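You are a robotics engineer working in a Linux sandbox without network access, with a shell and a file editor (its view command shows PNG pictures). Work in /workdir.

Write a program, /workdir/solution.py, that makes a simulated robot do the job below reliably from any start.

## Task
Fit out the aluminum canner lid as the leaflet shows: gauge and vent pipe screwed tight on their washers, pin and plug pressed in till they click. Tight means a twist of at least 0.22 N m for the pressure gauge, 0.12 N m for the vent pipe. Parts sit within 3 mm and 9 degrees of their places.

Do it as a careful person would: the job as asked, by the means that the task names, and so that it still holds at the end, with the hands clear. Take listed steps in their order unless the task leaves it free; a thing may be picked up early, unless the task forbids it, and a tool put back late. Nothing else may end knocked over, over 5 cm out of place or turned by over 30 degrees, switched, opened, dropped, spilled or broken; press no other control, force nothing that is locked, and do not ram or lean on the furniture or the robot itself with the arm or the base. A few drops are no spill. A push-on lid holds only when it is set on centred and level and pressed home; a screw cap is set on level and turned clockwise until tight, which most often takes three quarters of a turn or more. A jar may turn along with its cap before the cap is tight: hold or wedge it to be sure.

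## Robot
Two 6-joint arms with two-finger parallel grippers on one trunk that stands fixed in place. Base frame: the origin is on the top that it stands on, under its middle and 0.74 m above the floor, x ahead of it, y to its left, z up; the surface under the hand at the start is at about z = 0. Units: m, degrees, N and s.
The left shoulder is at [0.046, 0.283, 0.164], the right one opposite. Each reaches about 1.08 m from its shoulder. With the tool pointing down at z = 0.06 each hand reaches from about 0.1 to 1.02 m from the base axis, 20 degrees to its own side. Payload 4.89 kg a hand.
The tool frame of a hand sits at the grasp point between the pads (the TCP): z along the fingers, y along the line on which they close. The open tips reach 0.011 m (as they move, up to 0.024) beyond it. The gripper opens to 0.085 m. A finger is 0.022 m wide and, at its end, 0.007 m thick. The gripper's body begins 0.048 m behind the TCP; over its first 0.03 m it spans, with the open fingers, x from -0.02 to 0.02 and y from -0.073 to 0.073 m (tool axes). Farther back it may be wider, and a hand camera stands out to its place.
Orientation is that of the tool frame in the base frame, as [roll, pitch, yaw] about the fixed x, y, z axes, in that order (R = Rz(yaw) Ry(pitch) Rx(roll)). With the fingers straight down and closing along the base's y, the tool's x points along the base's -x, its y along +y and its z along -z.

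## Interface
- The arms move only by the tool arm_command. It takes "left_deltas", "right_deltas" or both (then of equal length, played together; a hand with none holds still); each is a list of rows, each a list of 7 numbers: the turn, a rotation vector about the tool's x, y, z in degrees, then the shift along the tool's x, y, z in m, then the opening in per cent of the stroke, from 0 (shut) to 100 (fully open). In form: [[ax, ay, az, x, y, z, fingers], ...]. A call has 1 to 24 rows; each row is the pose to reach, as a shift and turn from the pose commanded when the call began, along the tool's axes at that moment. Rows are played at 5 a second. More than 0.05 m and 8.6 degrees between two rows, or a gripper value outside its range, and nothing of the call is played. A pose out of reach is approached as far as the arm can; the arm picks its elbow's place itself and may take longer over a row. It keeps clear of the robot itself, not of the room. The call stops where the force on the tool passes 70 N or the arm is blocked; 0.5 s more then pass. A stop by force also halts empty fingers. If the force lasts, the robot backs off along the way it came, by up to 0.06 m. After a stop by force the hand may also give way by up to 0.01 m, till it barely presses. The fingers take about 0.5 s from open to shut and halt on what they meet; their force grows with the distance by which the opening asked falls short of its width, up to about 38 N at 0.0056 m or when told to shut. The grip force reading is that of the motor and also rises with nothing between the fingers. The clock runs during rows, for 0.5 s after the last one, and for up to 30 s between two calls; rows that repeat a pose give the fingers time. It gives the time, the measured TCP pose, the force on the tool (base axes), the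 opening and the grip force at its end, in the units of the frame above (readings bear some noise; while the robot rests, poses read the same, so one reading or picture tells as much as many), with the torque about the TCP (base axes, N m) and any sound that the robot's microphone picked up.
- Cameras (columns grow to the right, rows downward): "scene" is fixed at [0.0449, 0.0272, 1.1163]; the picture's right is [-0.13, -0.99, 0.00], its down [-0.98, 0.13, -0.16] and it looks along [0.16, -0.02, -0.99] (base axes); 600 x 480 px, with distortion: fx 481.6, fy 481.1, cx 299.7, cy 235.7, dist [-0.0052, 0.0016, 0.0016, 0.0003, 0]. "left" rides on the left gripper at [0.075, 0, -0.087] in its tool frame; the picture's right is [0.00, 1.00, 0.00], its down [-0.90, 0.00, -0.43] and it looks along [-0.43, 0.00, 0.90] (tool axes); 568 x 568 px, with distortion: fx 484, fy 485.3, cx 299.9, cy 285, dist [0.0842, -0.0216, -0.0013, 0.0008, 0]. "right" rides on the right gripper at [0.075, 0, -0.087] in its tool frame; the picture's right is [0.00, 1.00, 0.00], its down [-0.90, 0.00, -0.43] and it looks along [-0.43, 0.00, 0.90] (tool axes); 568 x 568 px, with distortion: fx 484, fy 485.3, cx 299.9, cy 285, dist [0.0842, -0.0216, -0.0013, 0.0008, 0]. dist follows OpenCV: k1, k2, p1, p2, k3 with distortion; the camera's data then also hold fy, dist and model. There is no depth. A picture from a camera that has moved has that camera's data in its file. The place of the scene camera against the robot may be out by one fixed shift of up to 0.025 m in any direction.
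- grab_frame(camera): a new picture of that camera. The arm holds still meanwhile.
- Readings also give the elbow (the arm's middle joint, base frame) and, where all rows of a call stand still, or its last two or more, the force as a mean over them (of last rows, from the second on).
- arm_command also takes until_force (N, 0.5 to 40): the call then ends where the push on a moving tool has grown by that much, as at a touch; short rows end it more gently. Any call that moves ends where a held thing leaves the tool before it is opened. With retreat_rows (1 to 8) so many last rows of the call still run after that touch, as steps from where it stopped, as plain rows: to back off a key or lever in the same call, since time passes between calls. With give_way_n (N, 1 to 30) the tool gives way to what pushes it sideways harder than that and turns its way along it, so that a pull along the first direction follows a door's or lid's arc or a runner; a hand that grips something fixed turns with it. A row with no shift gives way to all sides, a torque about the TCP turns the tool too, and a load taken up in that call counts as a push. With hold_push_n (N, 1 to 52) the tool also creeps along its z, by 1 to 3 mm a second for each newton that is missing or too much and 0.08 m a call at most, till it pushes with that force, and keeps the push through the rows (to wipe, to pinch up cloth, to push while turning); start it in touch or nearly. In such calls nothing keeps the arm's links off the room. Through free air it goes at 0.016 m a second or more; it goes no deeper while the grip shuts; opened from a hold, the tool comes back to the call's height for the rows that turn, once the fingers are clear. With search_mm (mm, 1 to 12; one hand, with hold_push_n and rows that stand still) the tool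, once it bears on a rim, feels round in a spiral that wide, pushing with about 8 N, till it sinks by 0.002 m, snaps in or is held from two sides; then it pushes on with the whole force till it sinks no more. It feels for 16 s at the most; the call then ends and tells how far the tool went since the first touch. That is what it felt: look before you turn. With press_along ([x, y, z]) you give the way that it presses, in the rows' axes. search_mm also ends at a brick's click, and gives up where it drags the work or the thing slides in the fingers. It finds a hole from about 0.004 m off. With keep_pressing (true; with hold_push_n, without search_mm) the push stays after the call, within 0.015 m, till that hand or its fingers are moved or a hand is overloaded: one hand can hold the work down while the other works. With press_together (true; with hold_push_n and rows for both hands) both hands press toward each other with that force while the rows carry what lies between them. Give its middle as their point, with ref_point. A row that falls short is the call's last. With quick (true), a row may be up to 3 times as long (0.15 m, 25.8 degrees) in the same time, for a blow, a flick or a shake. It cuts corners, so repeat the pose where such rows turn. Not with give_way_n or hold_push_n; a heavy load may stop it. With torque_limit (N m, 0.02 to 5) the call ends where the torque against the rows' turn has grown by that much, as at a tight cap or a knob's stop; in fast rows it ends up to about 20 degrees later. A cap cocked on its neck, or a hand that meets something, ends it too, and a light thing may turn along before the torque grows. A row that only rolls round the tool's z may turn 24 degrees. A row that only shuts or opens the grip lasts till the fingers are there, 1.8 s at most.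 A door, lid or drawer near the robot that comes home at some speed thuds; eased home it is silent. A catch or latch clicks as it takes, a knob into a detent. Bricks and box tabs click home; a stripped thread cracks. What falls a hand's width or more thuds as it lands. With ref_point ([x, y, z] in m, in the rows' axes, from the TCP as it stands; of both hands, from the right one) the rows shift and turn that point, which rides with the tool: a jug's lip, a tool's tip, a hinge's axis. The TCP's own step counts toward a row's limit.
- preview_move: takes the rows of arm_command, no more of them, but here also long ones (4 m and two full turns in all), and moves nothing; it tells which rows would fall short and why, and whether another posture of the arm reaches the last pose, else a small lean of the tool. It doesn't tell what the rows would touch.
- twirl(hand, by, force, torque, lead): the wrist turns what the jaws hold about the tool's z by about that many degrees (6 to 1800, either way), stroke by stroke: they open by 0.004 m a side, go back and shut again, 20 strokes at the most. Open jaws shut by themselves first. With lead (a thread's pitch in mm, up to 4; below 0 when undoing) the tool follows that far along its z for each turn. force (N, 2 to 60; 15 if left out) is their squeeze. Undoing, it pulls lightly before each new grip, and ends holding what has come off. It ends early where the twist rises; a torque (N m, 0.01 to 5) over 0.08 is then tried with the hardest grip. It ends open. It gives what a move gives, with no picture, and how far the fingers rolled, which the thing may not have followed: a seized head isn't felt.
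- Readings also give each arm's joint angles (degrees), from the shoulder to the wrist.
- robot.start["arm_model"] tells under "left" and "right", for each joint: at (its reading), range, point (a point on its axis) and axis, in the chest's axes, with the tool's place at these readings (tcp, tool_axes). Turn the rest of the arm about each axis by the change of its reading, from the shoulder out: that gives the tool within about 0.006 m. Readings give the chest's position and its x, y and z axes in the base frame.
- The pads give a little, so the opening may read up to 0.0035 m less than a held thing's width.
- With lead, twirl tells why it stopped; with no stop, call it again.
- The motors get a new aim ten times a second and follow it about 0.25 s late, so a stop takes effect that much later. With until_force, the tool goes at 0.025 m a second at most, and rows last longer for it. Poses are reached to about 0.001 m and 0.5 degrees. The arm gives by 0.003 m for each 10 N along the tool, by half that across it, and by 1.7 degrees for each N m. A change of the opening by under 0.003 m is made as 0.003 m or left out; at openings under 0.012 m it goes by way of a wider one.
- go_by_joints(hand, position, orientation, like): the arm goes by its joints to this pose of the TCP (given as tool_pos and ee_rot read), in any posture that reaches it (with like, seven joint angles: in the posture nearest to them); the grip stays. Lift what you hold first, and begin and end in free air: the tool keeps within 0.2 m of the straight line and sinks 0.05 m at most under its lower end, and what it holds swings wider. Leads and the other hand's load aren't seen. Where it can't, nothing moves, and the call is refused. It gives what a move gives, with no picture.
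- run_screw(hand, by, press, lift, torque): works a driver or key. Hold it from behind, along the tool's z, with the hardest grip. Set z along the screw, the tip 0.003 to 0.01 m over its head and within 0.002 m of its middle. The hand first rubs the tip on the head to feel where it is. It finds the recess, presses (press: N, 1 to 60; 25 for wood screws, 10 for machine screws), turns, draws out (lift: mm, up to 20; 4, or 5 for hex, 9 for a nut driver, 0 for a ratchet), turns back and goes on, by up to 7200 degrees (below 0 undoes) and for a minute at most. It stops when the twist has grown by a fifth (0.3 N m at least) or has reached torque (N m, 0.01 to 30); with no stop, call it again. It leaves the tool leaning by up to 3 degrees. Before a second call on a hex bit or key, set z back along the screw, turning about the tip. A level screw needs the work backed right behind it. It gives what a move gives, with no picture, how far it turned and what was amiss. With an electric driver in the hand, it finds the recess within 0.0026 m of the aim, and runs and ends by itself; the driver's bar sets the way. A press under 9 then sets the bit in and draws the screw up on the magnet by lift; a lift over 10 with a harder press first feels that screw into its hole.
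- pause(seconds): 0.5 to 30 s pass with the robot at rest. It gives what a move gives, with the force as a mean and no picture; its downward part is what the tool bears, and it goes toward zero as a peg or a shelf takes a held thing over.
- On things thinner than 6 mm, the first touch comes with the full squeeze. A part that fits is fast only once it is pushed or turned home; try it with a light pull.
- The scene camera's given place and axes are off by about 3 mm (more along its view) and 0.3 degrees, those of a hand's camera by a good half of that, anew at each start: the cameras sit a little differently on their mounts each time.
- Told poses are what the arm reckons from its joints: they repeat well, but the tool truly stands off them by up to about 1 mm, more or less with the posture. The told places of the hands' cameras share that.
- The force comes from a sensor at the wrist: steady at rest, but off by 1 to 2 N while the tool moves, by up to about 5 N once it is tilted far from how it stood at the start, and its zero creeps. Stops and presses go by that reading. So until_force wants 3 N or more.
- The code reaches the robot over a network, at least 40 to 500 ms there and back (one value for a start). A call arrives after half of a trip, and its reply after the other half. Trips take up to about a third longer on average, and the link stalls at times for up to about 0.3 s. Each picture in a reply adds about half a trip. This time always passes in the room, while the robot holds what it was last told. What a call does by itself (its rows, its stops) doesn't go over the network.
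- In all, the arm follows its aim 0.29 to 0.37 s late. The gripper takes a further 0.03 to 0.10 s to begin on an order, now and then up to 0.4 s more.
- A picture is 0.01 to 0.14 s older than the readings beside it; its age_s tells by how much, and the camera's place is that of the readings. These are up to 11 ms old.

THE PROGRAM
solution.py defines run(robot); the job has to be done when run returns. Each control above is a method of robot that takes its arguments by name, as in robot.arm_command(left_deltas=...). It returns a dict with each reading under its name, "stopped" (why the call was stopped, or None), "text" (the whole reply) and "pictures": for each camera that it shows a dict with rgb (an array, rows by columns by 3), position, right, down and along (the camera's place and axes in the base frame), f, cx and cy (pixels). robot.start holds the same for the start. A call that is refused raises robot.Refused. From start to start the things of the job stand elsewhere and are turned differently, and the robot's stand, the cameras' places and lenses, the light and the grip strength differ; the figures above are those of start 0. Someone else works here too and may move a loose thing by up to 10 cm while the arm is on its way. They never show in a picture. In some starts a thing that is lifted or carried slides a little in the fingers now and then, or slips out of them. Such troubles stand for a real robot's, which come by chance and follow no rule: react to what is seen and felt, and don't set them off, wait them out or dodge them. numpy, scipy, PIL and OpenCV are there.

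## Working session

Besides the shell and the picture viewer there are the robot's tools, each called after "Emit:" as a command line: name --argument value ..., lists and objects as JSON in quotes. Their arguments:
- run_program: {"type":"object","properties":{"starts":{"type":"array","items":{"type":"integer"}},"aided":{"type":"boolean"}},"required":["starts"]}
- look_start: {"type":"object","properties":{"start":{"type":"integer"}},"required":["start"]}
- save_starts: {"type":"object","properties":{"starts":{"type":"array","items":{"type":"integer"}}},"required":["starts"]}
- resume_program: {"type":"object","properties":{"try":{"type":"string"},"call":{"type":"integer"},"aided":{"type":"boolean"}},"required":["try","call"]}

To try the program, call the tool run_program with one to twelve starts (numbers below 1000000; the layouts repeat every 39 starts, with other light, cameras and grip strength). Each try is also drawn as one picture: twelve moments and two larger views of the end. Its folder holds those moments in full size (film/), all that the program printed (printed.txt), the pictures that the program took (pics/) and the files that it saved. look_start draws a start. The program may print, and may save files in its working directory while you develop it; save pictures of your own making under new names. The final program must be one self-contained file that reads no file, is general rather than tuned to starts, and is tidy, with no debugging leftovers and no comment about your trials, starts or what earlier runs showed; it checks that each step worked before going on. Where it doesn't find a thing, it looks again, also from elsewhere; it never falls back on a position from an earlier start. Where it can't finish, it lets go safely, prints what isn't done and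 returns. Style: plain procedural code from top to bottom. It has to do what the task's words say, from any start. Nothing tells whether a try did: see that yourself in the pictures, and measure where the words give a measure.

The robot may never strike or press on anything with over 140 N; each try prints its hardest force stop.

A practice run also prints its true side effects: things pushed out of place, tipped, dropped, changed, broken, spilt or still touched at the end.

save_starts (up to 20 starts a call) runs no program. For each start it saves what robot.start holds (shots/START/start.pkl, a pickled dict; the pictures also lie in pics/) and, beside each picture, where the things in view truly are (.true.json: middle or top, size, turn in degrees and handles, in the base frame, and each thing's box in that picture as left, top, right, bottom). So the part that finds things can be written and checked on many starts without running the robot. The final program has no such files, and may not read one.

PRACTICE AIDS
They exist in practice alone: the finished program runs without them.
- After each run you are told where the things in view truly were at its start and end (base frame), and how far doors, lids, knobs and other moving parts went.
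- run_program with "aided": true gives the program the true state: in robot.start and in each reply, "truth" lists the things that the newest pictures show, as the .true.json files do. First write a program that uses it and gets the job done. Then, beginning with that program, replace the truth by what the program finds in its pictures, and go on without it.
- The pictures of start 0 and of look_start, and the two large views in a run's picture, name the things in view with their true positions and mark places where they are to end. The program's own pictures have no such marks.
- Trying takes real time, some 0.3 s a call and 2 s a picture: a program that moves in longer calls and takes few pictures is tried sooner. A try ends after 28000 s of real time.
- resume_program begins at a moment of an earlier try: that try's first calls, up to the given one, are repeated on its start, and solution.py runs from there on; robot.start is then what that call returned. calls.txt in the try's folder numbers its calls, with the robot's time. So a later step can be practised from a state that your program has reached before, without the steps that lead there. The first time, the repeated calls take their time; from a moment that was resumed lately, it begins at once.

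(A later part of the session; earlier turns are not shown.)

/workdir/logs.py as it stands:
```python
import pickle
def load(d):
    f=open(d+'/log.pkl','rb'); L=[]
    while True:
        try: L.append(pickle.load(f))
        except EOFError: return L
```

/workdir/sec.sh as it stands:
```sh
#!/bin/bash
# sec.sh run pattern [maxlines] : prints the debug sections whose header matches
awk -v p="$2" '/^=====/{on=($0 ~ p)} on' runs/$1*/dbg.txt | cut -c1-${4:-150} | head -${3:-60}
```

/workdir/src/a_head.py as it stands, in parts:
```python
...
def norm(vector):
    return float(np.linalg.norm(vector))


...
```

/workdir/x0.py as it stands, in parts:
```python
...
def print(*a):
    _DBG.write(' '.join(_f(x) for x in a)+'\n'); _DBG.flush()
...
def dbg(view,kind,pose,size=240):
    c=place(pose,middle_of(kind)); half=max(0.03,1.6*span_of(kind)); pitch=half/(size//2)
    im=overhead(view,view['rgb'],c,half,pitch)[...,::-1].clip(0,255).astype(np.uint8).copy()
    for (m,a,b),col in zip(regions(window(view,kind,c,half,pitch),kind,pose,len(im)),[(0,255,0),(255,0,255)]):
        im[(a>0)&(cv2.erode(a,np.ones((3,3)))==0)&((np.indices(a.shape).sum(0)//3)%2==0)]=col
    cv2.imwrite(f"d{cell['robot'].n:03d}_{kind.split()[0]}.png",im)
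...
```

```bash
cd /workdir && ./sec.sh 032_start13 "gauge" 200 150 | awk '/insert/{n++; if(n%9>2||n%9==0){getline; next}} !/touch/' ; echo; ./sec.sh 032_start2 "gauge" 200 150 | awk '/insert/{n++; if(n%9>2||n%9==0){getline; next}} !/touch/'
```

```text
===== gauge # 268 t 707 wall 1368 cpu 28
  inspect gauge 0.87 0.89 [117.6 258.7 11.7] [-0.1 0.0 -1.1] 90 0.8
      true-belief [0.4 0.3 0.3] tilt 90 90 yaw -27.0 -26
  pick gauge right 0.87 [-1.2 -0.7 0.0] lean 20 open 0.066 worth 0.43
      true-belief [1.6 0.9 0.3] tilt 90 90 yaw -27.0 -26
  at [-0.6 -0.2 -0.2] |#279 p [111.1 246.1 24.0] F [-0.2 1.1 -0.7] Tz -0.01 w 66.4  
  gripped |#280 p [111.2 246.0 24.1] F [-1.0 1.4 -0.9] Tz -0.03 w 54.8  
     inhand gripped (tool) [-0.9 -0.5 -0.1] tilt 90 90 z [0.0 23.0]
     inhand lifted (tool) [-1.2 -1.3 0.9] tilt 90 90 z [60.0 83.0]
  peek [37.3 24.6 80.0] 0
     inhand peek (tool) [-3.9 -1.7 1.1] tilt 5 0 z [80.0 166.0]
  hole [-0.3 0.5 0.0]
  insert 0 0 short 14.5 |#289 p [290.4 144.7 75.8] F [-2.6 -0.6 -1.4] Tz -0.19 w 54.8  
     inhand  (tool) [-3.0 -1.9 0.6] tilt 5 0 z [15.0 102.0]
  insert 2 0 short 14.6 |#294 p [291.4 143.3 75.9] F [-2.2 -0.6 -1.2] Tz -0.22 w 54.8  
     inhand  (tool) [-2.9 -1.7 0.8] tilt 5 0 z [16.0 102.0]
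Setback with the gauge: the gauge does not go in.
===== gauge # 331 t 820 wall 1591 cpu 31
  inspect gauge 0.86 0.88 [481.2 278.4 11.7] [0.4 -0.2 -1.7] 90 0.8
      true-belief [0.8 -0.4 0.3] tilt 90 90 yaw -46.0 -47
  pick gauge right 0.8 [-0.4 -0.5 0.0] lean 30 open 0.066 worth 0.46
      true-belief [1.2 0.1 0.3] tilt 90 90 yaw -46.0 -46
  at [-0.4 -0.3  0.4] |#345 p [469.4 267.3 24.8] F [-0.1 1.1 -1.1] Tz -0.04 w 66.4  
  gripped |#346 p [469.6 267.2 24.7] F [-0.4 0.8 -1.2] Tz -0.06 w 54.8  
     inhand gripped (tool) [-1.2 0.0 0.7] tilt 90 90 z [0.0 23.0]
     inhand lifted (tool) [-0.4 1.2 2.9] tilt 89 90 z [58.0 82.0]
  peek [-0.0 -40.0 80.0] 0
     inhand peek (tool) [-1.5 0.6 2.4] tilt 5 0 z [82.0 169.0]
  hole [0.2 -0.4 0.0]
  insert 0 0 short 13.1 |#355 p [292.5 150.7 76.3] F [-1.2 -1.5 -0.5] Tz -0.15 w 54.8  
     inhand  (tool) [-0.5 0.4 2.3] tilt 5 0 z [15.0 102.0]
  insert 2 0 short 12.7 |#360 p [294.7 149.5 75.9] F [-0.9 -2.2 0.4] Tz -0.28 w 54.8  
     inhand  (tool) [-1.0 0.4 2.8] tilt 5 0 z [15.0 102.0]
Setback with the gauge: the gauge does not go in.
===== gauge # 397 t 937 wall 1864 cpu 34
  inspect gauge 0.87 0.88 [484.0 276.0 11.7] [-0.3 0.0 -1.4] 90 0.7
      true-belief [1.0 1.0 0.3] tilt 90 90 yaw -26.0 -25
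  pick gauge right 0.71 [-1.4 -1.1 0.0] lean 40 open 0.066 worth 0.5
      true-belief [2.4 2.0 0.3] tilt 90 90 yaw -26.0 -23
  at [ 0.   0.3 -0.8] |#412 p [476.0 259.4 23.3] F [-1.7 2.0 -2.1] Tz -0.18 w 66.4  
  gripped |#413 p [476.0 259.2 23.5] F [-1.4 2.0 -2.2] Tz -0.17 w 55.2  
     inhand gripped (tool) [-1.5 -0.6 0.1] tilt 90 90 z [0.0 23.0]
     inhand lifted (tool) [38.6 -1.1 46.2] tilt 90 90 z [0.0 23.0]
Setback with the gauge: the gauge has slipped out of the fingers.

===== gauge # 292 t 773 wall 1633 cpu 36
  inspect gauge 0.86 0.87 [99.4 274.1 11.7] [-0.2 0.2 -0.5] 90 0.8
      true-belief [-0.4 0.9 0.3] tilt 90 90 yaw -1.0 0
  pick gauge right 0.53 [-0.4 -1.6 0.0] lean 30 open 0.066 worth 0.46
      true-belief [0.0 2.5 0.3] tilt 90 90 yaw -1.0 -2
  at [ 0.3  0.2 -0.3] |#300 p [99.7 258.6 24.1] F [1.7 0.9 0.0] Tz 0.16 w 66.2  
  gripped |#301 p [99.5 258.8 24.1] F [2.0 1.2 0.0] Tz 0.17 w 54.8  
     inhand gripped (tool) [-0.8 0.4 -0.3] tilt 90 90 z [0.0 23.0]
     inhand lifted (tool) [-1.4 0.1 0.4] tilt 90 90 z [60.0 83.0]
  peek [-10.4 -38.6 80.0] 0
     inhand peek (tool) [-0.8 -1.1 1.2] tilt 3 0 z [84.0 168.0]
  hole [0.1 -0.4 0.0]
  insert 0 0 short 12.4 |#310 p [292.4 246.4 75.6] F [1.7 2.0 -0.5] Tz 0.42 w 54.8  
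     inhand  (tool) [-0.4 -1.0 1.2] tilt 3 0 z [17.0 100.0]
  insert 2 0 short 14.1 |#315 p [294.5 246.1 77.3] F [2.1 2.5 -0.3] Tz 0.4 w 54.4  
     inhand  (tool) [-1.9 -1.6 2.0] tilt 7 0 z [15.0 102.0]
Setback with the gauge: the gauge does not go in.
===== gauge # 352 t 867 wall 1876 cpu 38
  inspect gauge 0.88 0.89 [412.8 375.5 11.7] [-0.1 0.2 -1.2] 90 0.9
      true-belief [0.2 1.5 0.3] tilt 90 90 yaw -37.0 -37
  pick gauge left 0.86 [-1.0 -0.2 0.0] lean 10 open 0.066 worth 0.23
      true-belief [1.3 1.7 0.3] tilt 90 90 yaw -37.0 -37
  at [ 0.1 -0.1  0.4] |#370 p [405.7 365.8 23.6] F [-0.8 0.7 0.9] Tz -0.02 w 65.9  
  gripped |#371 p [405.7 365.7 23.7] F [-0.7 0.0 1.9] Tz -0.01 w 54.8  
     inhand gripped (tool) [-1.3 -0.4 0.3] tilt 90 90 z [0.0 23.0]
     inhand lifted (tool) [-1.0 -0.2 0.6] tilt 90 90 z [59.0 83.0]
  peek [54.6 -14.6 80.0] 0
     inhand peek (tool) [-1.3 0.0 0.7] tilt 1 0 z [85.0 167.0]
  hole [-0.3 0.2 0.0]
  insert 0 0 short 1.7 |#379 p [349.4 255.2 61.2] F [-3.1 -0.1 -4.5] Tz 0.22 w 54.8  
     inhand  (tool) [-1.1 -0.2 0.8] tilt 1 0 z [7.0 89.0]
  inspect gauge 0.8 0.82 [339.3 248.1 47.5] [-0.2 0.4 0.7] 0 2.2
      true-belief [-0.3 1.9 0.5] tilt 0 0 yaw -60.0 120
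  face -1.0 0.0 -0.62
  pick gauge right 0.91 [0.4 1.0 0.0] lean 0 open 0.035 worth 2.8
      true-belief [-0.7 0.9 0.5] tilt 0 0 yaw -60.0 -60
  at [-0.2  0.6  0.3] |#395 p [339.1 248.7 83.8] F [0.2 -0.1 0.0] Tz 0.02 w 35.2  
  gripped |#396 p [339.2 248.7 83.9] F [0.1 -0.1 -0.2] Tz 0.0 w 22.9  
     inhand gripped (tool) [-0.3 -0.1 -0.1] tilt 0 0 z [7.0 88.0]
     inhand lifted (tool) [-0.3 -0.5 0.6] tilt 0 0 z [67.0 148.0]
  peek [-1.8 19.9 30.0] 0
Setback with the gauge: the gauge has slipped out of the fingers.
===== gauge # 399 t 1001 wall 2164 cpu 44
  survey for gauge
  inspect gauge 0.82 0.84 [362.3 181.6 11.7] [-0.4 0.3 -1.3] 90 2.5
      true-belief [-0.3 0.4 0.3] tilt 90 90 yaw -25.0 -24
  pick gauge left 0.75 [-1.0 -0.4 0.0] lean 10 open 0.066 worth -0.86
      true-belief [0.7 0.8 0.3] tilt 90 90 yaw -25.0 -25
  at [ 0.2 -0.2 -0.2] |#429 p [358.3 169.9 23.0] F [-0.2 0.0 0.4] Tz -0.01 w 65.9  
  gripped |#430 p [358.3 169.9 23.2] F [0.0 0.0 0.6] Tz -0.03 w 54.8  
     inhand gripped (tool) [-0.2 -0.5 -0.3] tilt 90 90 z [0.0 23.0]
     inhand lifted (tool) [-0.8 0.4 -0.1] tilt 90 90 z [60.0 83.0]
  peek [40.0 -40.0 30.0] -20
     inhand peek (tool) [-0.7 0.1 0.2] tilt 17 17 z [31.0 117.0]
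  hole [0.1 0.1 0.0]
  insert 0 0 short 12.1 |#440 p [290.9 249.4 71.8] F [-4.3 0.1 -3.7] Tz -0.02 w 53.6  
     inhand  (tool) [-1.4 -1.6 0.7] tilt 7 0 z [15.0 103.0]
  insert -6 0 short 11.3 |#480 p [285.1 249.9 71.0] F [-4.3 -0.1 -4.2] Tz 0.03 w 53.3  
     inhand  (tool) [-0.7 -1.5 -0.4] tilt 10 0 z [13.0 104.0]
Setback with the gauge: the gauge does not go in.
```

```bash
cd /workdir && cat > st3.py <<'E'
import glob,re,sys,numpy as np,collections
vec=lambda l:np.array(re.search(r'\[([^\]]*)\]',l).group(1).split(),float)
N=collections.Counter(); B=collections.Counter()
for f in sorted(sum((glob.glob(f'runs/{r}*/dbg.txt') for r in sys.argv[1:]),[])):
    C=[]
    for l in open(f):
        if l.startswith('  pick'): C.append([l.split()[1],re.search(r'lean (\d+)',l).group(1),re.search(r'open (\S+)',l).group(1)])
        if 'inhand' in l:
            a,b=map(int,re.search(r'tilt (\d+) (\d+)',l).groups()); C[-1].append((vec(l),a-b))
    for c in C:
        if len(c)<5: continue
        s=c[3:7]; k=c[0]+('_rim' if c[2]=='0.066' else ''); N[k]+=1
        if max(abs(t) for v,t in s)>=3 or max(np.linalg.norm(v-s[0][0]) for v,t in s)>2:
            B[k]+=1; print(f[5:-8],*c[:3],' '.join(f'{(v-s[0][0]).round(1).tolist()}/{t}' for v,t in s[1:]).replace(', ',' '))
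print({k:(B[k],N[k]) for k in N})
E
python3 st3.py 029 031 032
```

```text
029_start1 plug 0 0.034 [0.3 -0.8 -0.2]/0 [-0.1 -1.2 -0.1]/3
029_start1 pin 10 0.029 [0.6 -0.3 0.7]/0 [0.3 -0.7 0.2]/3 [0.6 -0.1 0.3]/2
029_start1 pin 10 0.029 [0.1 -0.4 0.9]/0 [0.2 0.0 -0.2]/1 [0.3 0.1 0.9]/5
029_start1 gauge 40 0.066 [0.2 0.0 0.4]/0 [-0.5 -1.2 2.2]/2
029_start3 pin 20 0.029 [0.6 -0.2 0.8]/-2 [0.4 -0.9 0.0]/1 [0.8 -0.5 -0.1]/3
029_start3 red 0 0.038 [-0.4 -0.3 58.4]/0 [-182.4 -117.0 5.8]/-1
029_start3 vent 0 0.029 [-0.2 0.3 0.0]/0 [0.3 -0.2 2.4]/0
029_start7 red 0 0.038 [-0.2 0.1 58.8]/0 [42.8 -314.5 6.7]/0
029_start7 gauge 40 0.066 [0.2 0.3 0.5]/0 [0.2 0.9 -0.1]/3 [0.6 0.8 0.0]/3
031_start11 gauge 30 0.066 [0.2 -0.3 1.0]/0 [1.2 1.6 1.8]/7 [0.4 1.2 2.4]/7
031_start11 ring 0 0.052 [1.0 0.1 0.0]/0 [0.4 -0.4 3.3]/0 [-0.1 0.1 2.9]/0
031_start11 ring 0 0.052 [-0.4 0.0 -0.3]/0 [-0.4 -0.2 5.8]/0 [0.0 0.0 5.5]/1
031_start13 pin 10 0.029 [-0.3 -0.1 0.1]/0 [-2.3 -0.8 0.4]/0 [-1.9 -0.6 0.0]/1
031_start5 plug 20 0.034 [0.2 -0.3 0.4]/0 [-0.2 -0.1 0.4]/6 [-0.1 -0.3 0.0]/4
031_start9 pin 10 0.029 [54.4 -36.7 50.5]/0
032_start12 gauge 3 0.035 [-0.3 0.6 -0.4]/-2 [0.4 0.3 -0.1]/3 [0.6 0.7 -0.1]/3
032_start13 pin 20 0.029 [-0.2 -0.2 0.1]/0 [-0.9 -0.6 2.2]/3 [-0.8 -0.7 0.4]/3
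032_start13 gauge 20 0.066 [-0.3 -0.8 1.0]/0 [-3.0 -1.2 1.2]/5 [-2.1 -1.4 0.7]/5
032_start13 gauge 30 0.066 [0.8 1.2 2.2]/-1 [-0.3 0.6 1.7]/5 [0.7 0.4 1.6]/5
032_start13 gauge 40 0.066 [40.1 -0.5 46.1]/0
032_start16 gauge 40 0.066 [-0.1 0.1 -0.1]/0 [-2.1 -0.8 0.0]/0 [-2.8 -1.0 -0.2]/0
032_start2 gauge 30 0.066 [-0.6 -0.3 0.7]/0 [0.0 -1.5 1.5]/3 [0.4 -1.4 1.5]/3
032_start2 gauge 10 0.066 [-0.6 0.9 0.2]/0 [-0.5 0.6 0.5]/0 [-1.2 -1.1 1.0]/7
032_start3 plug 0 0.034 [-0.1 1.4 -0.4]/0 [0.1 1.2 0.1]/0 [0.0 0.7 -0.5]/4
032_start3 vent 40 0.019 [-47.0 1.3 38.8]/0
032_start3 gauge 0 0.035 [0.2 1.5 60.3]/0
{'plug': (3, 32), 'pin': (6, 40), 'blue': (0, 25), 'red': (2, 24), 'vent': (2, 53), 'gauge_rim': (9, 25), 'gauge': (2, 17), 'regulator': (0, 13), 'ring': (2, 24)}
```

```bash
cd /workdir && cat > t27.py <<'E'
import logs,glob,re,cv2,numpy as np
ims=[]
for d in sorted(glob.glob('runs/03[12]_*')):
    L=logs.load(d)
    for i,(n,k,r) in enumerate(L):
        if n=='grab_frame':
            h=k['camera']; now=[x for m,_,x in L[:i] if m!='grab_frame'][-1]
            if 0.053<now[h+'_grip_width']<0.056 and now[h+'_gripper_force']>15:
                im=np.array(r['pictures'][h]['rgb'])[200:568,100:468,::-1].copy(); t=[t for t in r['truth'] if t['name']=='pressure gauge']
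                cv2.putText(im,f"{d[5:]} {i} p{now[h+'_ee_rot'][1]:.0f} t{t and t[0]['tilt']}",(5,20),0,0.55,(0,255,0),2); ims.append(cv2.resize(im,(260,260)))
ims=ims[:20]; ims+=[0*ims[0]]*(-len(ims)%5)
cv2.imwrite('v/a.png',np.vstack([np.hstack(ims[i:i+5]) for i in range(0,len(ims),5)]))
E
python3 t27.py
```

```text
(no output)
```

View /workdir/v/a.png

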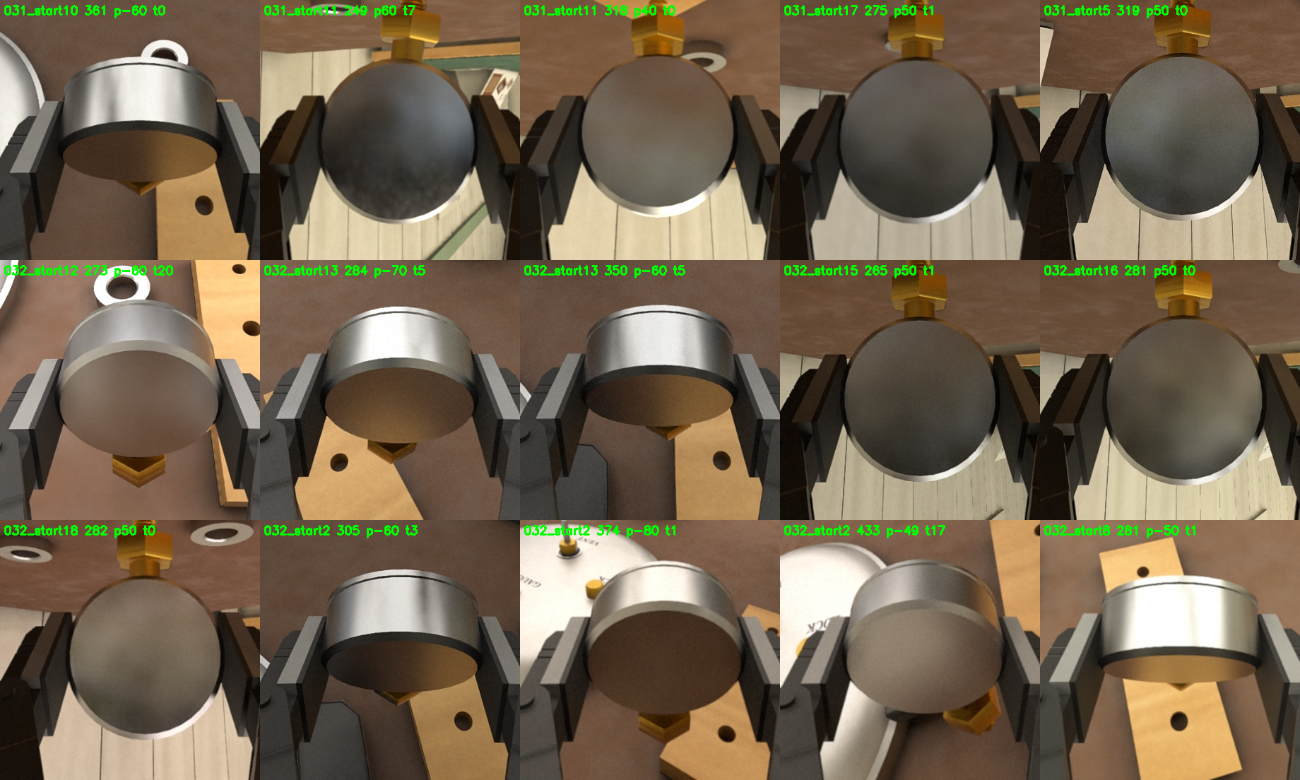

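```bash
cd /workdir && wc -l src/*.py && cat src/a_head.py src/b_kin.py src/c_clear.py
```

```text
   72 src/a_head.py
   65 src/b_kin.py
  101 src/c_clear.py
  167 src/d_move.py
   61 src/e_see.py
   88 src/f_lid.py
  220 src/g_fit.py
  160 src/h_world.py
  187 src/i_look.py
  162 src/j_hands.py
  214 src/k_take.py
  181 src/l_seat.py
   88 src/m_run.py
 1766 total
"""Fits out the canner lid in the leaflet's order: plug and pin, washers, vent pipe, gauge, regulator, rings.

Lengths are in metres and angles in degrees. A pose is a pair of a position and a rotation matrix.
"""
import copy
import functools
import itertools

import cv2
import numpy as np
from scipy.optimize import least_squares, minimize
from scipy.spatial.transform import Rotation

MM = 0.001
HANDS = ("left", "right")
UP = np.array([0.0, 0.0, 1.0])
cell = {}


# ---------------------------------------------------------------- geometry

def turn(axis, angle):
    """The rotation by an angle about the axis 'x', 'y' or 'z'."""
    return Rotation.from_euler(axis, angle, degrees=True).as_matrix()


def tool_axes(yaw, lean=0.0):
    """Fingers down, the hand camera facing the heading yaw; a positive lean tips the fingers that way."""
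    return turn("z", yaw) @ turn("y", 180 - lean)


def heading(vector):
    return float(np.degrees(np.arctan2(vector[1], vector[0])))


def direction(yaw):
    return np.array([np.cos(np.radians(yaw)), np.sin(np.radians(yaw)), 0.0])


def wrap(angle, period=360.0):
    return (angle + period / 2) % period - period / 2


def angle_between(a, b):
    return float(np.degrees(np.arccos(np.clip(a @ b / norm(a) / norm(b), -1, 1))))


def swing_between(a, b):
    """The angle by which two poses are turned against each other."""
    return float(np.degrees(Rotation.from_matrix(a[1].T @ b[1]).magnitude()))


def norm(vector):
    return float(np.linalg.norm(vector))


def compose(outer, inner):
    return outer[0] + outer[1] @ inner[0], outer[1] @ inner[1]


def invert(pose):
    return -pose[1].T @ pose[0], pose[1].T


def shifted(pose, shift):
    return pose[0] + shift, pose[1]


def place(pose, points):
    """Points given in a pose's own axes, in the outer frame."""
    return np.asarray(points) @ pose[1].T + pose[0]


# ---------------------------------------------------------------- the arms

UPPER_ARM, FOREARM, ARM_OFFSET, WRIST, HAND_LENGTH = 0.425, 0.392, 0.134, 0.100, 0.242
CAMERA_PLACE = np.array([0.075, 0.0, -0.0875])
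CAMERA_AXES = np.array([[0.0, -0.9027, -0.4303], [1.0, 0.0, 0.0], [0.0, -0.4303, 0.9027]])
STROKE = 0.085


def read_arms(start):
    """Takes each arm's shoulder axis and joint ranges from the robot's own model."""
    cell["base"], cell["range"] = {}, {}
    for hand in HANDS:
        model = start["arm_model"][hand]
        cell["base"][hand] = np.array(start["chest position"]) + model["point"][0]
        cell["range"][hand] = np.delete(np.array(model["range"]), 2, axis=0)


def mirror(hand):
    """The right arm is the left one's mirror image."""
    return np.array([1.0, 1.0 if hand == "left" else -1.0, 1.0])


def forward(hand, joints):
    """For rows of six joint angles: the TCP, the tool's axes and the points that the links run through."""
    q = np.radians(np.atleast_2d(joints)).T[..., None]
    ahead = np.cos(q[0]) * [1, 0, 0] - np.sin(q[0]) * [0, 1, 0]
    aside = np.cross(UP, ahead)
    pitch = q[1] + q[2] - q[3]
    elbow = UPPER_ARM * (np.sin(q[1]) * ahead + np.cos(q[1]) * UP)
    wrist = elbow + FOREARM * (np.sin(q[1] + q[2]) * ahead + np.cos(q[1] + q[2]) * UP)
    link = np.cos(pitch) * ahead - np.sin(pitch) * UP
    z = np.sin(q[4]) * np.cross(aside, link) - np.cos(q[4]) * aside
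    x = -np.cos(q[5]) * link + np.sin(q[5]) * np.cross(z, link)
    knee = wrist - ARM_OFFSET * aside
    last = knee + WRIST * link
    points = [0 * ahead - 0.14 * UP, 0 * ahead, -0.145 * aside, elbow - 0.145 * aside, elbow, wrist, knee, last,
              last + 0.12 * z, last + HAND_LENGTH * z]
    flip = mirror(hand)
    points = np.stack(points, axis=1) * flip + cell["base"][hand]
    axes = np.stack([x, np.cross(z, x), z], axis=2) * flip[:, None] * flip
    return points[:, -1], axes, points[:, :-1]


def inverse(hand, positions, axes):
    """Joint angles with the elbow up for rows of poses; NaN where a pose is out of reach."""
    flip = mirror(hand)
    axes = np.reshape(axes, (-1, 3, 3)) * flip[:, None] * flip
    x, z = axes[:, :, 0], axes[:, :, 2]
    last = (np.reshape(positions, (-1, 3)) - cell["base"][hand]) * flip - HAND_LENGTH * z
    with np.errstate(invalid="ignore"):
        pan = -np.arctan2(last[:, 1], last[:, 0]) - np.arcsin(ARM_OFFSET / np.hypot(last[:, 0], last[:, 1]))
        ahead = np.stack([np.cos(pan), -np.sin(pan), 0 * pan], axis=1)
        pitch = np.arctan2(-np.sum(z * ahead, axis=1), -z[:, 2])
        swing = np.arccos(-np.sum(z * np.cross(UP, ahead), axis=1))
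        link = np.cos(pitch)[:, None] * ahead - np.sin(pitch)[:, None] * UP
        wrist = last - WRIST * link
        out, high = np.sum(wrist * ahead, axis=1), wrist[:, 2]
        bend = np.arccos((out ** 2 + high ** 2 - UPPER_ARM ** 2 - FOREARM ** 2) / (2 * UPPER_ARM * FOREARM))
    lift = np.arctan2(out, high) - np.arctan2(FOREARM * np.sin(bend), UPPER_ARM + FOREARM * np.cos(bend))
    roll = np.arctan2(np.sum(x * np.cross(z, link), axis=1), -np.sum(x * link, axis=1))
    joints = np.degrees(np.stack([pan, lift, bend, lift + bend - pitch, swing, roll], axis=1))
    joints[:, 0] = wrap(joints[:, 0])
    return joints


# ---------------------------------------------------------------- clearance

# For each link between two of forward()'s points: its radius and how many balls stand for it.
LINKS = [(0.066, 3), (0.068, 4), (0.056, 9), (0.068, 4), (0.046, 9), (0.056, 4), (0.054, 3), (0.043, 4)]
ARM_GAP, SHOULDER_GAP = 0.026, 0.04


def tip_reach(width):
    """How far the finger tips reach beyond the TCP at an opening."""
    return np.sqrt(0.05715 ** 2 - (width / 2 - 0.0054) ** 2) - 0.0328


def hand_balls(width):
    """Balls (x, y, z, radius) that fill the gripper and its camera, in the tool's axes."""
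    tip, half = tip_reach(width), width / 2
    balls = [(0, 0, -0.068, 0.022), (0, 0, -0.108, 0.039), (-0.03, 0, -0.105, 0.035), (0.078, 0, -0.092, 0.025),
             (0.045, 0, -0.112, 0.018)]
    for side in (-1, 1):
        balls += [(x, side * (half + 0.0035), tip - back, 0.0035)
                  for x in (-0.0075, 0, 0.0075) for back in (0.0035, 0.011, 0.019, 0.027)]
        balls += [(x, side * (half + out), tip - back, radius)
                  for x in (-0.005, 0.005) for out, back, radius in ((0.009, 0.041, 0.010), (0.016, 0.056, 0.014))]
        balls += [(0, side * 0.028, -0.068, 0.021), (0, side * 0.052, -0.068, 0.021), (0, side * 0.042, -0.092, 0.022)]
    return np.array(balls)


def arm_balls(hand, joints, width, load=None):
    """Centres and radii of balls that fill an arm and its load, and the link that each belongs to."""
    tcp, axes, points = forward(hand, joints)
    centres, radii, links = [], [], []
    for i, (radius, count) in enumerate(LINKS):
        share = np.linspace(0, 1, count)[None, :, None]
        centres.append(points[:, i:i + 1] * (1 - share) + points[:, i + 1:i + 2] * share)
        radii += [radius] * count
        links += [i] * count
    own = hand_balls(width) if load is None else np.vstack([hand_balls(width), load])
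    centres.append(tcp[:, None] + np.einsum("nij,kj->nki", axes, own[:, :3]))
    return np.concatenate(centres, axis=1), np.r_[radii, own[:, 3]], np.r_[links, [len(LINKS)] * len(own)]


def box(pose, *size):
    return pose, np.array(size) / 2


def cylinder(pose, radius, height):
    return pose, np.array([radius, height / 2])


def distance_to(solid, points):
    """Signed distance from points to a box or a cylinder."""
    (centre, axes), half = solid
    local = (points - centre) @ axes
    if len(half) == 2:
        local = np.stack([np.hypot(local[..., 0], local[..., 1]), local[..., 2]], axis=-1)
    beyond = np.abs(local) - half
    return np.linalg.norm(np.maximum(beyond, 0), axis=-1) + np.minimum(beyond.max(axis=-1), 0)


def trunk_solids():
    """The robot's foot, its bracket and the mast that leans back from it."""
    upright = np.eye(3)
    return [cylinder((np.array([0, 0, 0.045]), upright), 0.05, 0.09),
            box((np.array([-0.022, 0, 0.095]), upright), 0.19, 0.054, 0.02),
            cylinder((np.array([-0.109, 0, 0.59]), turn("y", -12.2)), 0.02, 1.0)]


def clearance(hand, joints, width, solids, load=None, as_it_stands=False):
    """For rows of joint angles: the gap between the arm and the solids, the robot itself and the table.

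    The other arm counts as parked, unless it is to be taken as it stands.
    """
    joints = np.atleast_2d(joints)
    low, high = cell["range"][hand].T
    possible = np.all((joints > low + 1.5) & (joints < high - 1.5), axis=1)
    possible &= (np.abs(joints[:, 2] - 90) < 68) & (np.abs(joints[:, 4] - 90) < 72)
    for posture in cell["blocked"][hand] * (not as_it_stands):
        possible &= np.abs(joints - posture).max(axis=1) > 12
    gaps = np.full(len(joints), -1.0)
    if not possible.any():
        return gaps
    centres, radii, links = arm_balls(hand, joints[possible], width, load)
    bulky = (links > 1) & (radii > 0.015)
    gap = (centres[:, bulky, 2] - radii[bulky]).min(axis=1)
    moving, padded = links > 1, radii + 0.005 * (radii > 0.008)
    for solid in solids + trunk_solids():
        gap = np.minimum(gap, (distance_to(solid, centres[:, moving]) - padded[moving]).min(axis=1))
    other = HANDS[hand == "left"]
    other_centres, other_radii, other_links = arm_balls(other, joints_of(other) if as_it_stands else PARKED, STROKE)
    big = other_radii > 0.012
    pairs = [(links > 1, other_centres[:, big], other_radii[big] + ARM_GAP),
             (links > 5, centres[:, links < 3], radii[links < 3] + SHOULDER_GAP),
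             (links > 7, centres[:, links == 4], radii[links == 4])]
    for mine, theirs, their_radii in pairs:
        own = centres[:, mine]
        squared = (own ** 2).sum(2)[:, :, None] + (theirs ** 2).sum(2)[:, None] - 2 * own @ theirs.transpose(0, 2, 1)
        apart = np.sqrt(np.maximum(squared, 0)) - radii[mine][:, None] - their_radii
        gap = np.minimum(gap, apart.min(axis=(1, 2)))
    gaps[possible] = gap
    return gaps
```

```bash
cd /workdir && cat src/d_move.py src/h_world.py
```

```text
# ---------------------------------------------------------------- moving

PARKED = np.array([-155.0, 0.0, 100.0, 100.0, 90.0, -60.0])
RAISED = np.array([0.0, -15.0, 95.0, 80.0, 90.0, 0.0])


class Setback(Exception):
    """A step did not go as meant; the caller looks again and retries."""


class Impasse(Setback):
    """A setback that another try would only make worse."""


def joints_of(hand):
    return np.delete(np.array(cell["now"][hand + "_joint angles"], float), 2)


def width_of(hand):
    return float(cell["now"][hand + "_grip_width"])


def force_on(hand):
    return np.array(cell["now"][hand + "_ft_force"], float)


def pose_of(hand):
    axes = Rotation.from_euler("xyz", cell["now"][hand + "_ee_rot"], degrees=True).as_matrix()
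    return np.array(cell["now"][hand + "_tool_pos"], float), axes


def call(control, **arguments):
    """Runs one of the robot's moving controls and keeps its readings."""
    try:
        cell["now"] = getattr(cell["robot"], control)(**arguments)
    except cell["robot"].Refused as refusal:
        raise Setback(f"{control} was refused: {refusal}") from None
    cell["clicked"] |= "snap" in (cell["now"].get("heard") or "")
    return cell["now"]


def play(hand, poses, **options):
    """Sends the TCP through poses, a row each; returns the last reply. Rows count from the pose last aimed at."""
    for first in range(0, len(poses), 24):
        rows, aim = [], invert(cell["aim"][hand])
        for pose in poses[first:first + 24]:
            shift, axes = compose(aim, pose)
            row = np.r_[Rotation.from_matrix(axes).as_rotvec(degrees=True), shift, cell["opening"][hand] / STROKE * 100]
            rows.append(row.tolist())
        reply = call("arm_command", **{hand + "_deltas": rows}, **options)
        short = reply["stopped"] or "out of reach" in reply["text"]
        cell["aim"][hand] = pose_of(hand) if short else pose
        if short:
            break
    return reply


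def between(start, end, shares):
    """Poses on the straight way from one pose to another."""
    swing = Rotation.from_matrix(start[1].T @ end[1]).as_rotvec()
    return [(start[0] + s * (end[0] - start[0]), start[1] @ Rotation.from_rotvec(s * swing).as_matrix()) for s in shares]


def glide(hand, pose, step=0.015, **options):
    """Moves the TCP in a straight line, by one step a row."""
    here = cell["aim"][hand]
    count = int(max(norm(pose[0] - here[0]) / step, swing_between(here, pose) / 6)) + 1
    return play(hand, between(here, pose, np.arange(1, count + 1) / count), **options)


def learn_aim(hand):
    """Corrects the pose that the robot is thought to aim at by where the tool stands in free air."""
    aim, here = cell["aim"][hand], pose_of(hand)
    far = norm(aim[0] - here[0]) > 1.5 * MM or swing_between(aim, here) > 0.7
    cell["aim"][hand] = between(aim, here, [0.95 if far else 0.6])[0]


def settle(hand, pose, step=0.015):
    """Glides to a pose in free air."""
    glide(hand, pose, step)
    learn_aim(hand)


def grip(hand, opening):
    """Asks the fingers for an opening and returns the width that they reach."""
    cell["opening"][hand] = float(np.clip(opening, 0, STROKE))
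    play(hand, [cell["aim"][hand]] * 2)
    return width_of(hand)


def route(hand, goal):
    """Joint angles to pass on a free way to the goal: as low as is safe, or else by way of other postures."""
    start, width, load = joints_of(hand), width_of(hand), load_balls(hand)
    solids, ends = known_solids(), forward(hand, [start, goal])
    clutter = box((np.array([0.4, 0, 0]), np.eye(3)), 1.4, 2.0, 2 * clutter_height())
    berth = [(pose, half + 0.04) for pose, half in leaflet_solids()]
    # Each set of solids is kept at a distance that grows, by its slope, from what the ends of the way allow.
    rules = [(things, clearance(hand, [start, goal], width, things, load, True), slope)
             for things, slope in ((berth, 0.3), ([clutter], 0.5), (solids, 0.1))]

    def free(a, b):
        joints = np.linspace(a, b, int(np.abs(a - b).max() / 2) + 4)
        away = np.linalg.norm(forward(hand, joints)[0][:, None] - ends[0], axis=2)
        return all(np.all(clearance(hand, joints, width, things, load, True)
                          >= np.minimum(0.012, (gaps - 1.5 * MM + slope * away).min(axis=1))) for things, gaps, slope in rules)

    def lifted(end, height, outward):
        position = np.r_[ends[0][end, :2], max(height, ends[0][end, 2])]
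        return inverse(hand, position + outward * direction(heading(position - cell["base"][hand])), ends[1][end])[0]

    if free(start, goal):
        return [goal]
    lifts = (0.09, 0), (0.12, 0), (0.16, 0), (0.16, 0.08), (0.21, 0), (0.28, 0.12), (0.28, 0), (0.36, 0)
    outs, ins = ([q for q in (lifted(end, *lift) for lift in lifts) if np.isfinite(q).all()] for end in (0, 1))
    outs = [start] + [q for q in outs if np.abs(q - start).max() > 0.5 and free(start, q)]
    ins = [goal] + [q for q in ins if np.abs(q - goal).max() > 0.5 and free(q, goal)]
    for i, j in sorted(itertools.product(range(len(outs)), range(len(ins))), key=sum)[1:]:
        if free(outs[i], ins[j]):
            return [outs[i], ins[j], goal]
    chance = np.random.default_rng(0)
    for attempt in range(150):
        a, b = outs[-1 - attempt % 2 * chance.integers(len(outs))], ins[-1 - attempt % 2 * chance.integers(len(ins))]
        stops = [np.r_[q[0], RAISED[1:5], q[5]] + chance.normal(size=6) * [25, 15, 15, 20, 15, 50] * min(attempt / 30, 1)
                 for q in (a, b)]
        if free(a, stops[0]) and free(stops[1], b) and free(*stops):
            return [a, *stops, b, goal]
    raise Setback(f"no free way for the {hand} arm")


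def travel_to_joints(hand, goal):
    """Follows a free route in rows that start and end gently."""
    corners = [joints_of(hand)] + route(hand, goal)
    joints = np.vstack([np.linspace(a, b, 60) for a, b in zip(corners, corners[1:])])
    tcp, axes, _ = forward(hand, joints)
    swing = np.degrees(Rotation.from_matrix(axes[:-1].transpose(0, 2, 1) @ axes[1:]).magnitude())
    rows = np.max([np.linalg.norm(np.diff(tcp, axis=0), axis=1) / 0.04, swing / 7.5,
                   np.abs(np.diff(joints, axis=0)).max(axis=1) / 8], axis=0)
    if load_balls(hand) is not None:
        rows = rows * 1.4
    rows = np.r_[0, np.cumsum(rows + 1e-9)]
    marks = np.linspace(0, rows[-1], int(rows[-1]) + 2)
    marks = np.r_[marks[1] / 2, marks[1:-1], marks[-1] - marks[1] / 2, marks[-1], marks[-1]]
    tcp, axes, _ = forward(hand, np.stack([np.interp(marks, rows, column) for column in joints.T], axis=1))
    reply = play(hand, list(zip(tcp, axes)))
    learn_aim(hand)
    if "left the tool" in (reply["stopped"] or ""):
        check_grip()
        return travel_to_joints(hand, goal)
    if reply["stopped"] or norm(pose_of(hand)[0] - tcp[-1]) > 0.012:
        cell["blocked"][hand].append(goal)
        raise Setback(f"the {hand} arm did not get there: {reply['stopped'] or 'it fell short'}")


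def park(hand):
    if np.abs(joints_of(hand) - PARKED).max() > 5:
        travel_to_joints(hand, PARKED)


def travel(hand, pose):
    """Parks the other arm and brings this one to a pose."""
    park(HANDS[hand == "left"])
    goal = inverse(hand, *pose)[0]
    if not np.isfinite(goal).all():
        raise Setback(f"a pose is out of the {hand} arm's reach")
    travel_to_joints(hand, goal)



# ---------------------------------------------------------------- what stands where

LID_TOP, LID_RADIUS, BLOCK_TOP = 0.030, 0.135, 0.018
PARTS = ("plug", "pin", "blue washer", "red washer", "vent", "gauge", "regulator", "ring 1", "ring 2")
LIKELY = 0.5
# The material that gives a thing away, and the size in mm of the patch that it makes.
TELLTALES = {"pin": ("gold", 14), "plug": ("black", 20), "vent": ("gold", 16), "gauge": ("steel", 42), "ring": ("steel", 36),
             "regulator": ("black", 16), "red washer": ("red", 24), "blue washer": ("blue", 20), "block": ("wood", 80)}


def kind_of(name):
    return name.rstrip(" 12")


def middle(name, pose=None):
    return place(pose or cell["things"][name], middle_of(kind_of(name)))


def solids_of(kind, pose):
    """Boxes and cylinders that fill a thing."""
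    solids = []
    for material, points, normals in SHAPES[kind]:
        size, centre = np.ptp(points, axis=0), (points.min(axis=0) + points.max(axis=0)) / 2
        if normals is None:
            solids.append(box(compose(pose, (centre, np.eye(3))), *size))
        elif abs(size[0] - size[1]) > MM:
            solids.append(cylinder(compose(pose, (centre, turn("x", 90))), size[0] / 2, size[1]))
        elif material != "gap":
            solids.append(cylinder(compose(pose, (centre, np.eye(3))), size[0] / 2, size[2]))
    return solids


def lid_solids():
    if cell["lid"] is None:
        return []
    pose = shifted(cell["lid"], LID_TOP / 2 * UP)
    return [cylinder(pose, LID_RADIUS, LID_TOP), box(pose, 0.336, 0.08, LID_TOP)]


def leaflet_solids():
    """The leaflet with some room round it; till it has been seen, the whole back of the table."""
    if "leaflet" not in cell["things"]:
        return [box((np.array([0.7, 0, 0.135]), np.eye(3)), 0.36, 0.9, 0.27)]
    return [box(compose(compose(cell["things"]["leaflet"], SHEET), (-0.04 * UP, np.eye(3))), 0.345, 0.44, 0.11)]


def wall_solids():
    """The wall, which may begin right behind the leaflet, and bounds to both sides, where others work."""
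    back = max(0.7, cell["things"]["leaflet"][0][0] + 0.1) if "leaflet" in cell["things"] else 0.7
    return [box((np.array(centre), np.eye(3)), 2, 2, 2) for centre in ([back + 1, 0, 0], [0, 2.12, 0], [0, -2.12, 0])]


def known_solids(without=()):
    """Everything on and round the table, but for what a hand holds."""
    solids = lid_solids() + leaflet_solids() + wall_solids()
    for name, pose in cell["things"].items():
        if name not in (*without, cell["held"], "leaflet"):
            solids += solids_of(kind_of(name), pose)
    return solids


def load_balls(hand):
    """Balls that fill what a hand holds, in the tool's axes."""
    if cell["held"] is None or cell["holder"] != hand:
        return None
    balls = []
    for (centre, axes), (radius, half) in solids_of(kind_of(cell["held"]), cell["in hand"]):
        size = min(radius, half)
        steps = np.linspace(-1, 1, 5)[:, None] * (half - size) * axes[:, 2]
        rim = [axes @ direction(angle) * (radius - size) for angle in range(0, 360, 45)]
        balls += [np.r_[centre + step, size] for step in (steps if half > radius else rim)]
    return np.array(balls)


def clutter_height():
    return 0.085 if "leaflet" not in cell["things"] else max([0.05] + [
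        place(pose, points_of(kind_of(name)))[:, 2].max() for name, pose in cell["things"].items()
        if name in PARTS and name not in cell["fitted"] and name != cell["held"]])


def support(point):
    """The spot under a point on which a thing would rest: on the lid, a block, a bar or the table."""
    carriers = lid_solids()[:1] + [solids_of(kind_of(name), pose)[0] for name, pose in cell["things"].items()
                                   if kind_of(name) in ("block", "bar")]
    tops = [centre[2] + half[-1] for (centre, axes), half in carriers
            if distance_to(((centre, axes), half), np.r_[point[:2], centre[2]]) < 0]
    return np.r_[point[:2], round(max(tops, default=0.0), 4)]


def robot_solids():
    """The trunk and the feet of both arms."""
    feet = [cylinder((cell["base"][hand] * [1, 1, 0.7], np.eye(3)), 0.072, 0.23) for hand in HANDS]
    return trunk_solids() + feet


def in_line_of_sight(eye, points, solids):
    """For rows of points, whether no solid lies between them and the eye."""
    rays = eye + np.linspace(0, 1, 40)[:, None, None] * (np.atleast_2d(points) - eye)
    return np.all([distance_to(solid, rays).min(axis=0) > 0.004 for solid in solids], axis=0)


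def screens():
    return robot_solids() + (leaflet_solids() if "leaflet" in cell["things"] else [])


def shown_in(view, points):
    """For rows of points, whether the view has them in plain sight."""
    pixels = project(view, np.atleast_2d(points))
    columns, rows = np.clip(pixels, 0, np.array(view["rgb"].shape[1::-1]) - 1).astype(int).T
    return (hidden_in(view)[rows, columns] == 0) & in_line_of_sight(camera_of(view)[0], points, screens())


def unseen_on(spot):
    """Steel cannot be told from the lid."""
    return ("steel",) if spot[2] > LID_TOP - MM else ()


def blobs(view, material, size, centre, half):
    """Points near centre round which a view shows a patch of a material, about this size."""
    pitch = size / 10
    values = overhead(view, colour_maps(view)[material], centre, half + size, pitch)
    contrast = cv2.GaussianBlur(values, (0, 0), 4) - cv2.GaussianBlur(values, (0, 0), 10)
    rows, columns = np.nonzero((contrast > 0.3) & (contrast == cv2.dilate(contrast, np.ones((25, 25)))))
    order = np.argsort(-contrast[rows, columns])
    points = centre + (np.stack([columns, rows, 0 * rows], axis=1)[order] - [len(values) // 2] * np.array([1, 1, 0])) * pitch
    return points[shown_in(view, points)][:8] if len(points) else []


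def sightings(views, kind, centre=np.array([0.35, 0, 0]), half=0.72, on_lid=False):
    """Likeness and pose wherever the views show something like a thing of this kind, the likeliest first."""
    material, size = TELLTALES[kind]
    rough, reach = [], 0.06 if kind == "ring" else 0.012 + 0.6 * span_of(kind)
    for view in views:
        for point in blobs(view, material, size * MM, np.r_[centre[:2], 0.02], half):
            spot = support(point) * [1, 1, kind != "block"]
            if "washer" in kind and spot[2] == BLOCK_TOP and "bar 1" not in cell["things"]:
                spot[2] += 0.008
            on_handle = any(distance_to(solid, point) < 0 for solid in lid_solids()[1:]) and spot[2] == 0
            if not on_handle and (not unseen_on(spot) or on_lid and material != "steel"):
                rough += [(*entry, view, unseen_on(spot)) for entry in scan(view, kind, spot, reach, unseen_on(spot))]
    found = []
    for score, pose, view, ignore in sorted(rough, key=lambda entry: -entry[0]):
        if score > 0.25 and len(found) < 8 and sum(norm(middle(kind, pose) - middle(kind, other)) < 0.025 for _, other in found) < 2:
            found.append(refine([view], kind, pose, level_motions(kind, pose), ignore=ignore, fineness=35))
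    return sorted(found, key=lambda entry: -entry[0])


def see_seated(views, kind, pose):
    """The likeness and pose of a part that sits on the lid near a pose."""
    return refine(views, "seated " + kind, pose, np.eye(6)[:2], ignore=("steel",))


def see_leaflet(views):
    """The leaflet's pose, from all views at once, since each shows only a piece of it."""
    rough = [entry for view in views for y in (-0.25, 0, 0.25) for entry in scan(view, "leaflet", np.array([0.6, y, 0]), 0.14)]
    motions = level_motions("leaflet", (None, np.eye(3)))
    fits = [refine(views, "leaflet", pose, motions, fineness=40) for _, pose in sorted(rough, key=lambda entry: -entry[0])[:5]]
    return max(fits, key=lambda entry: entry[0], default=(0, None))
```

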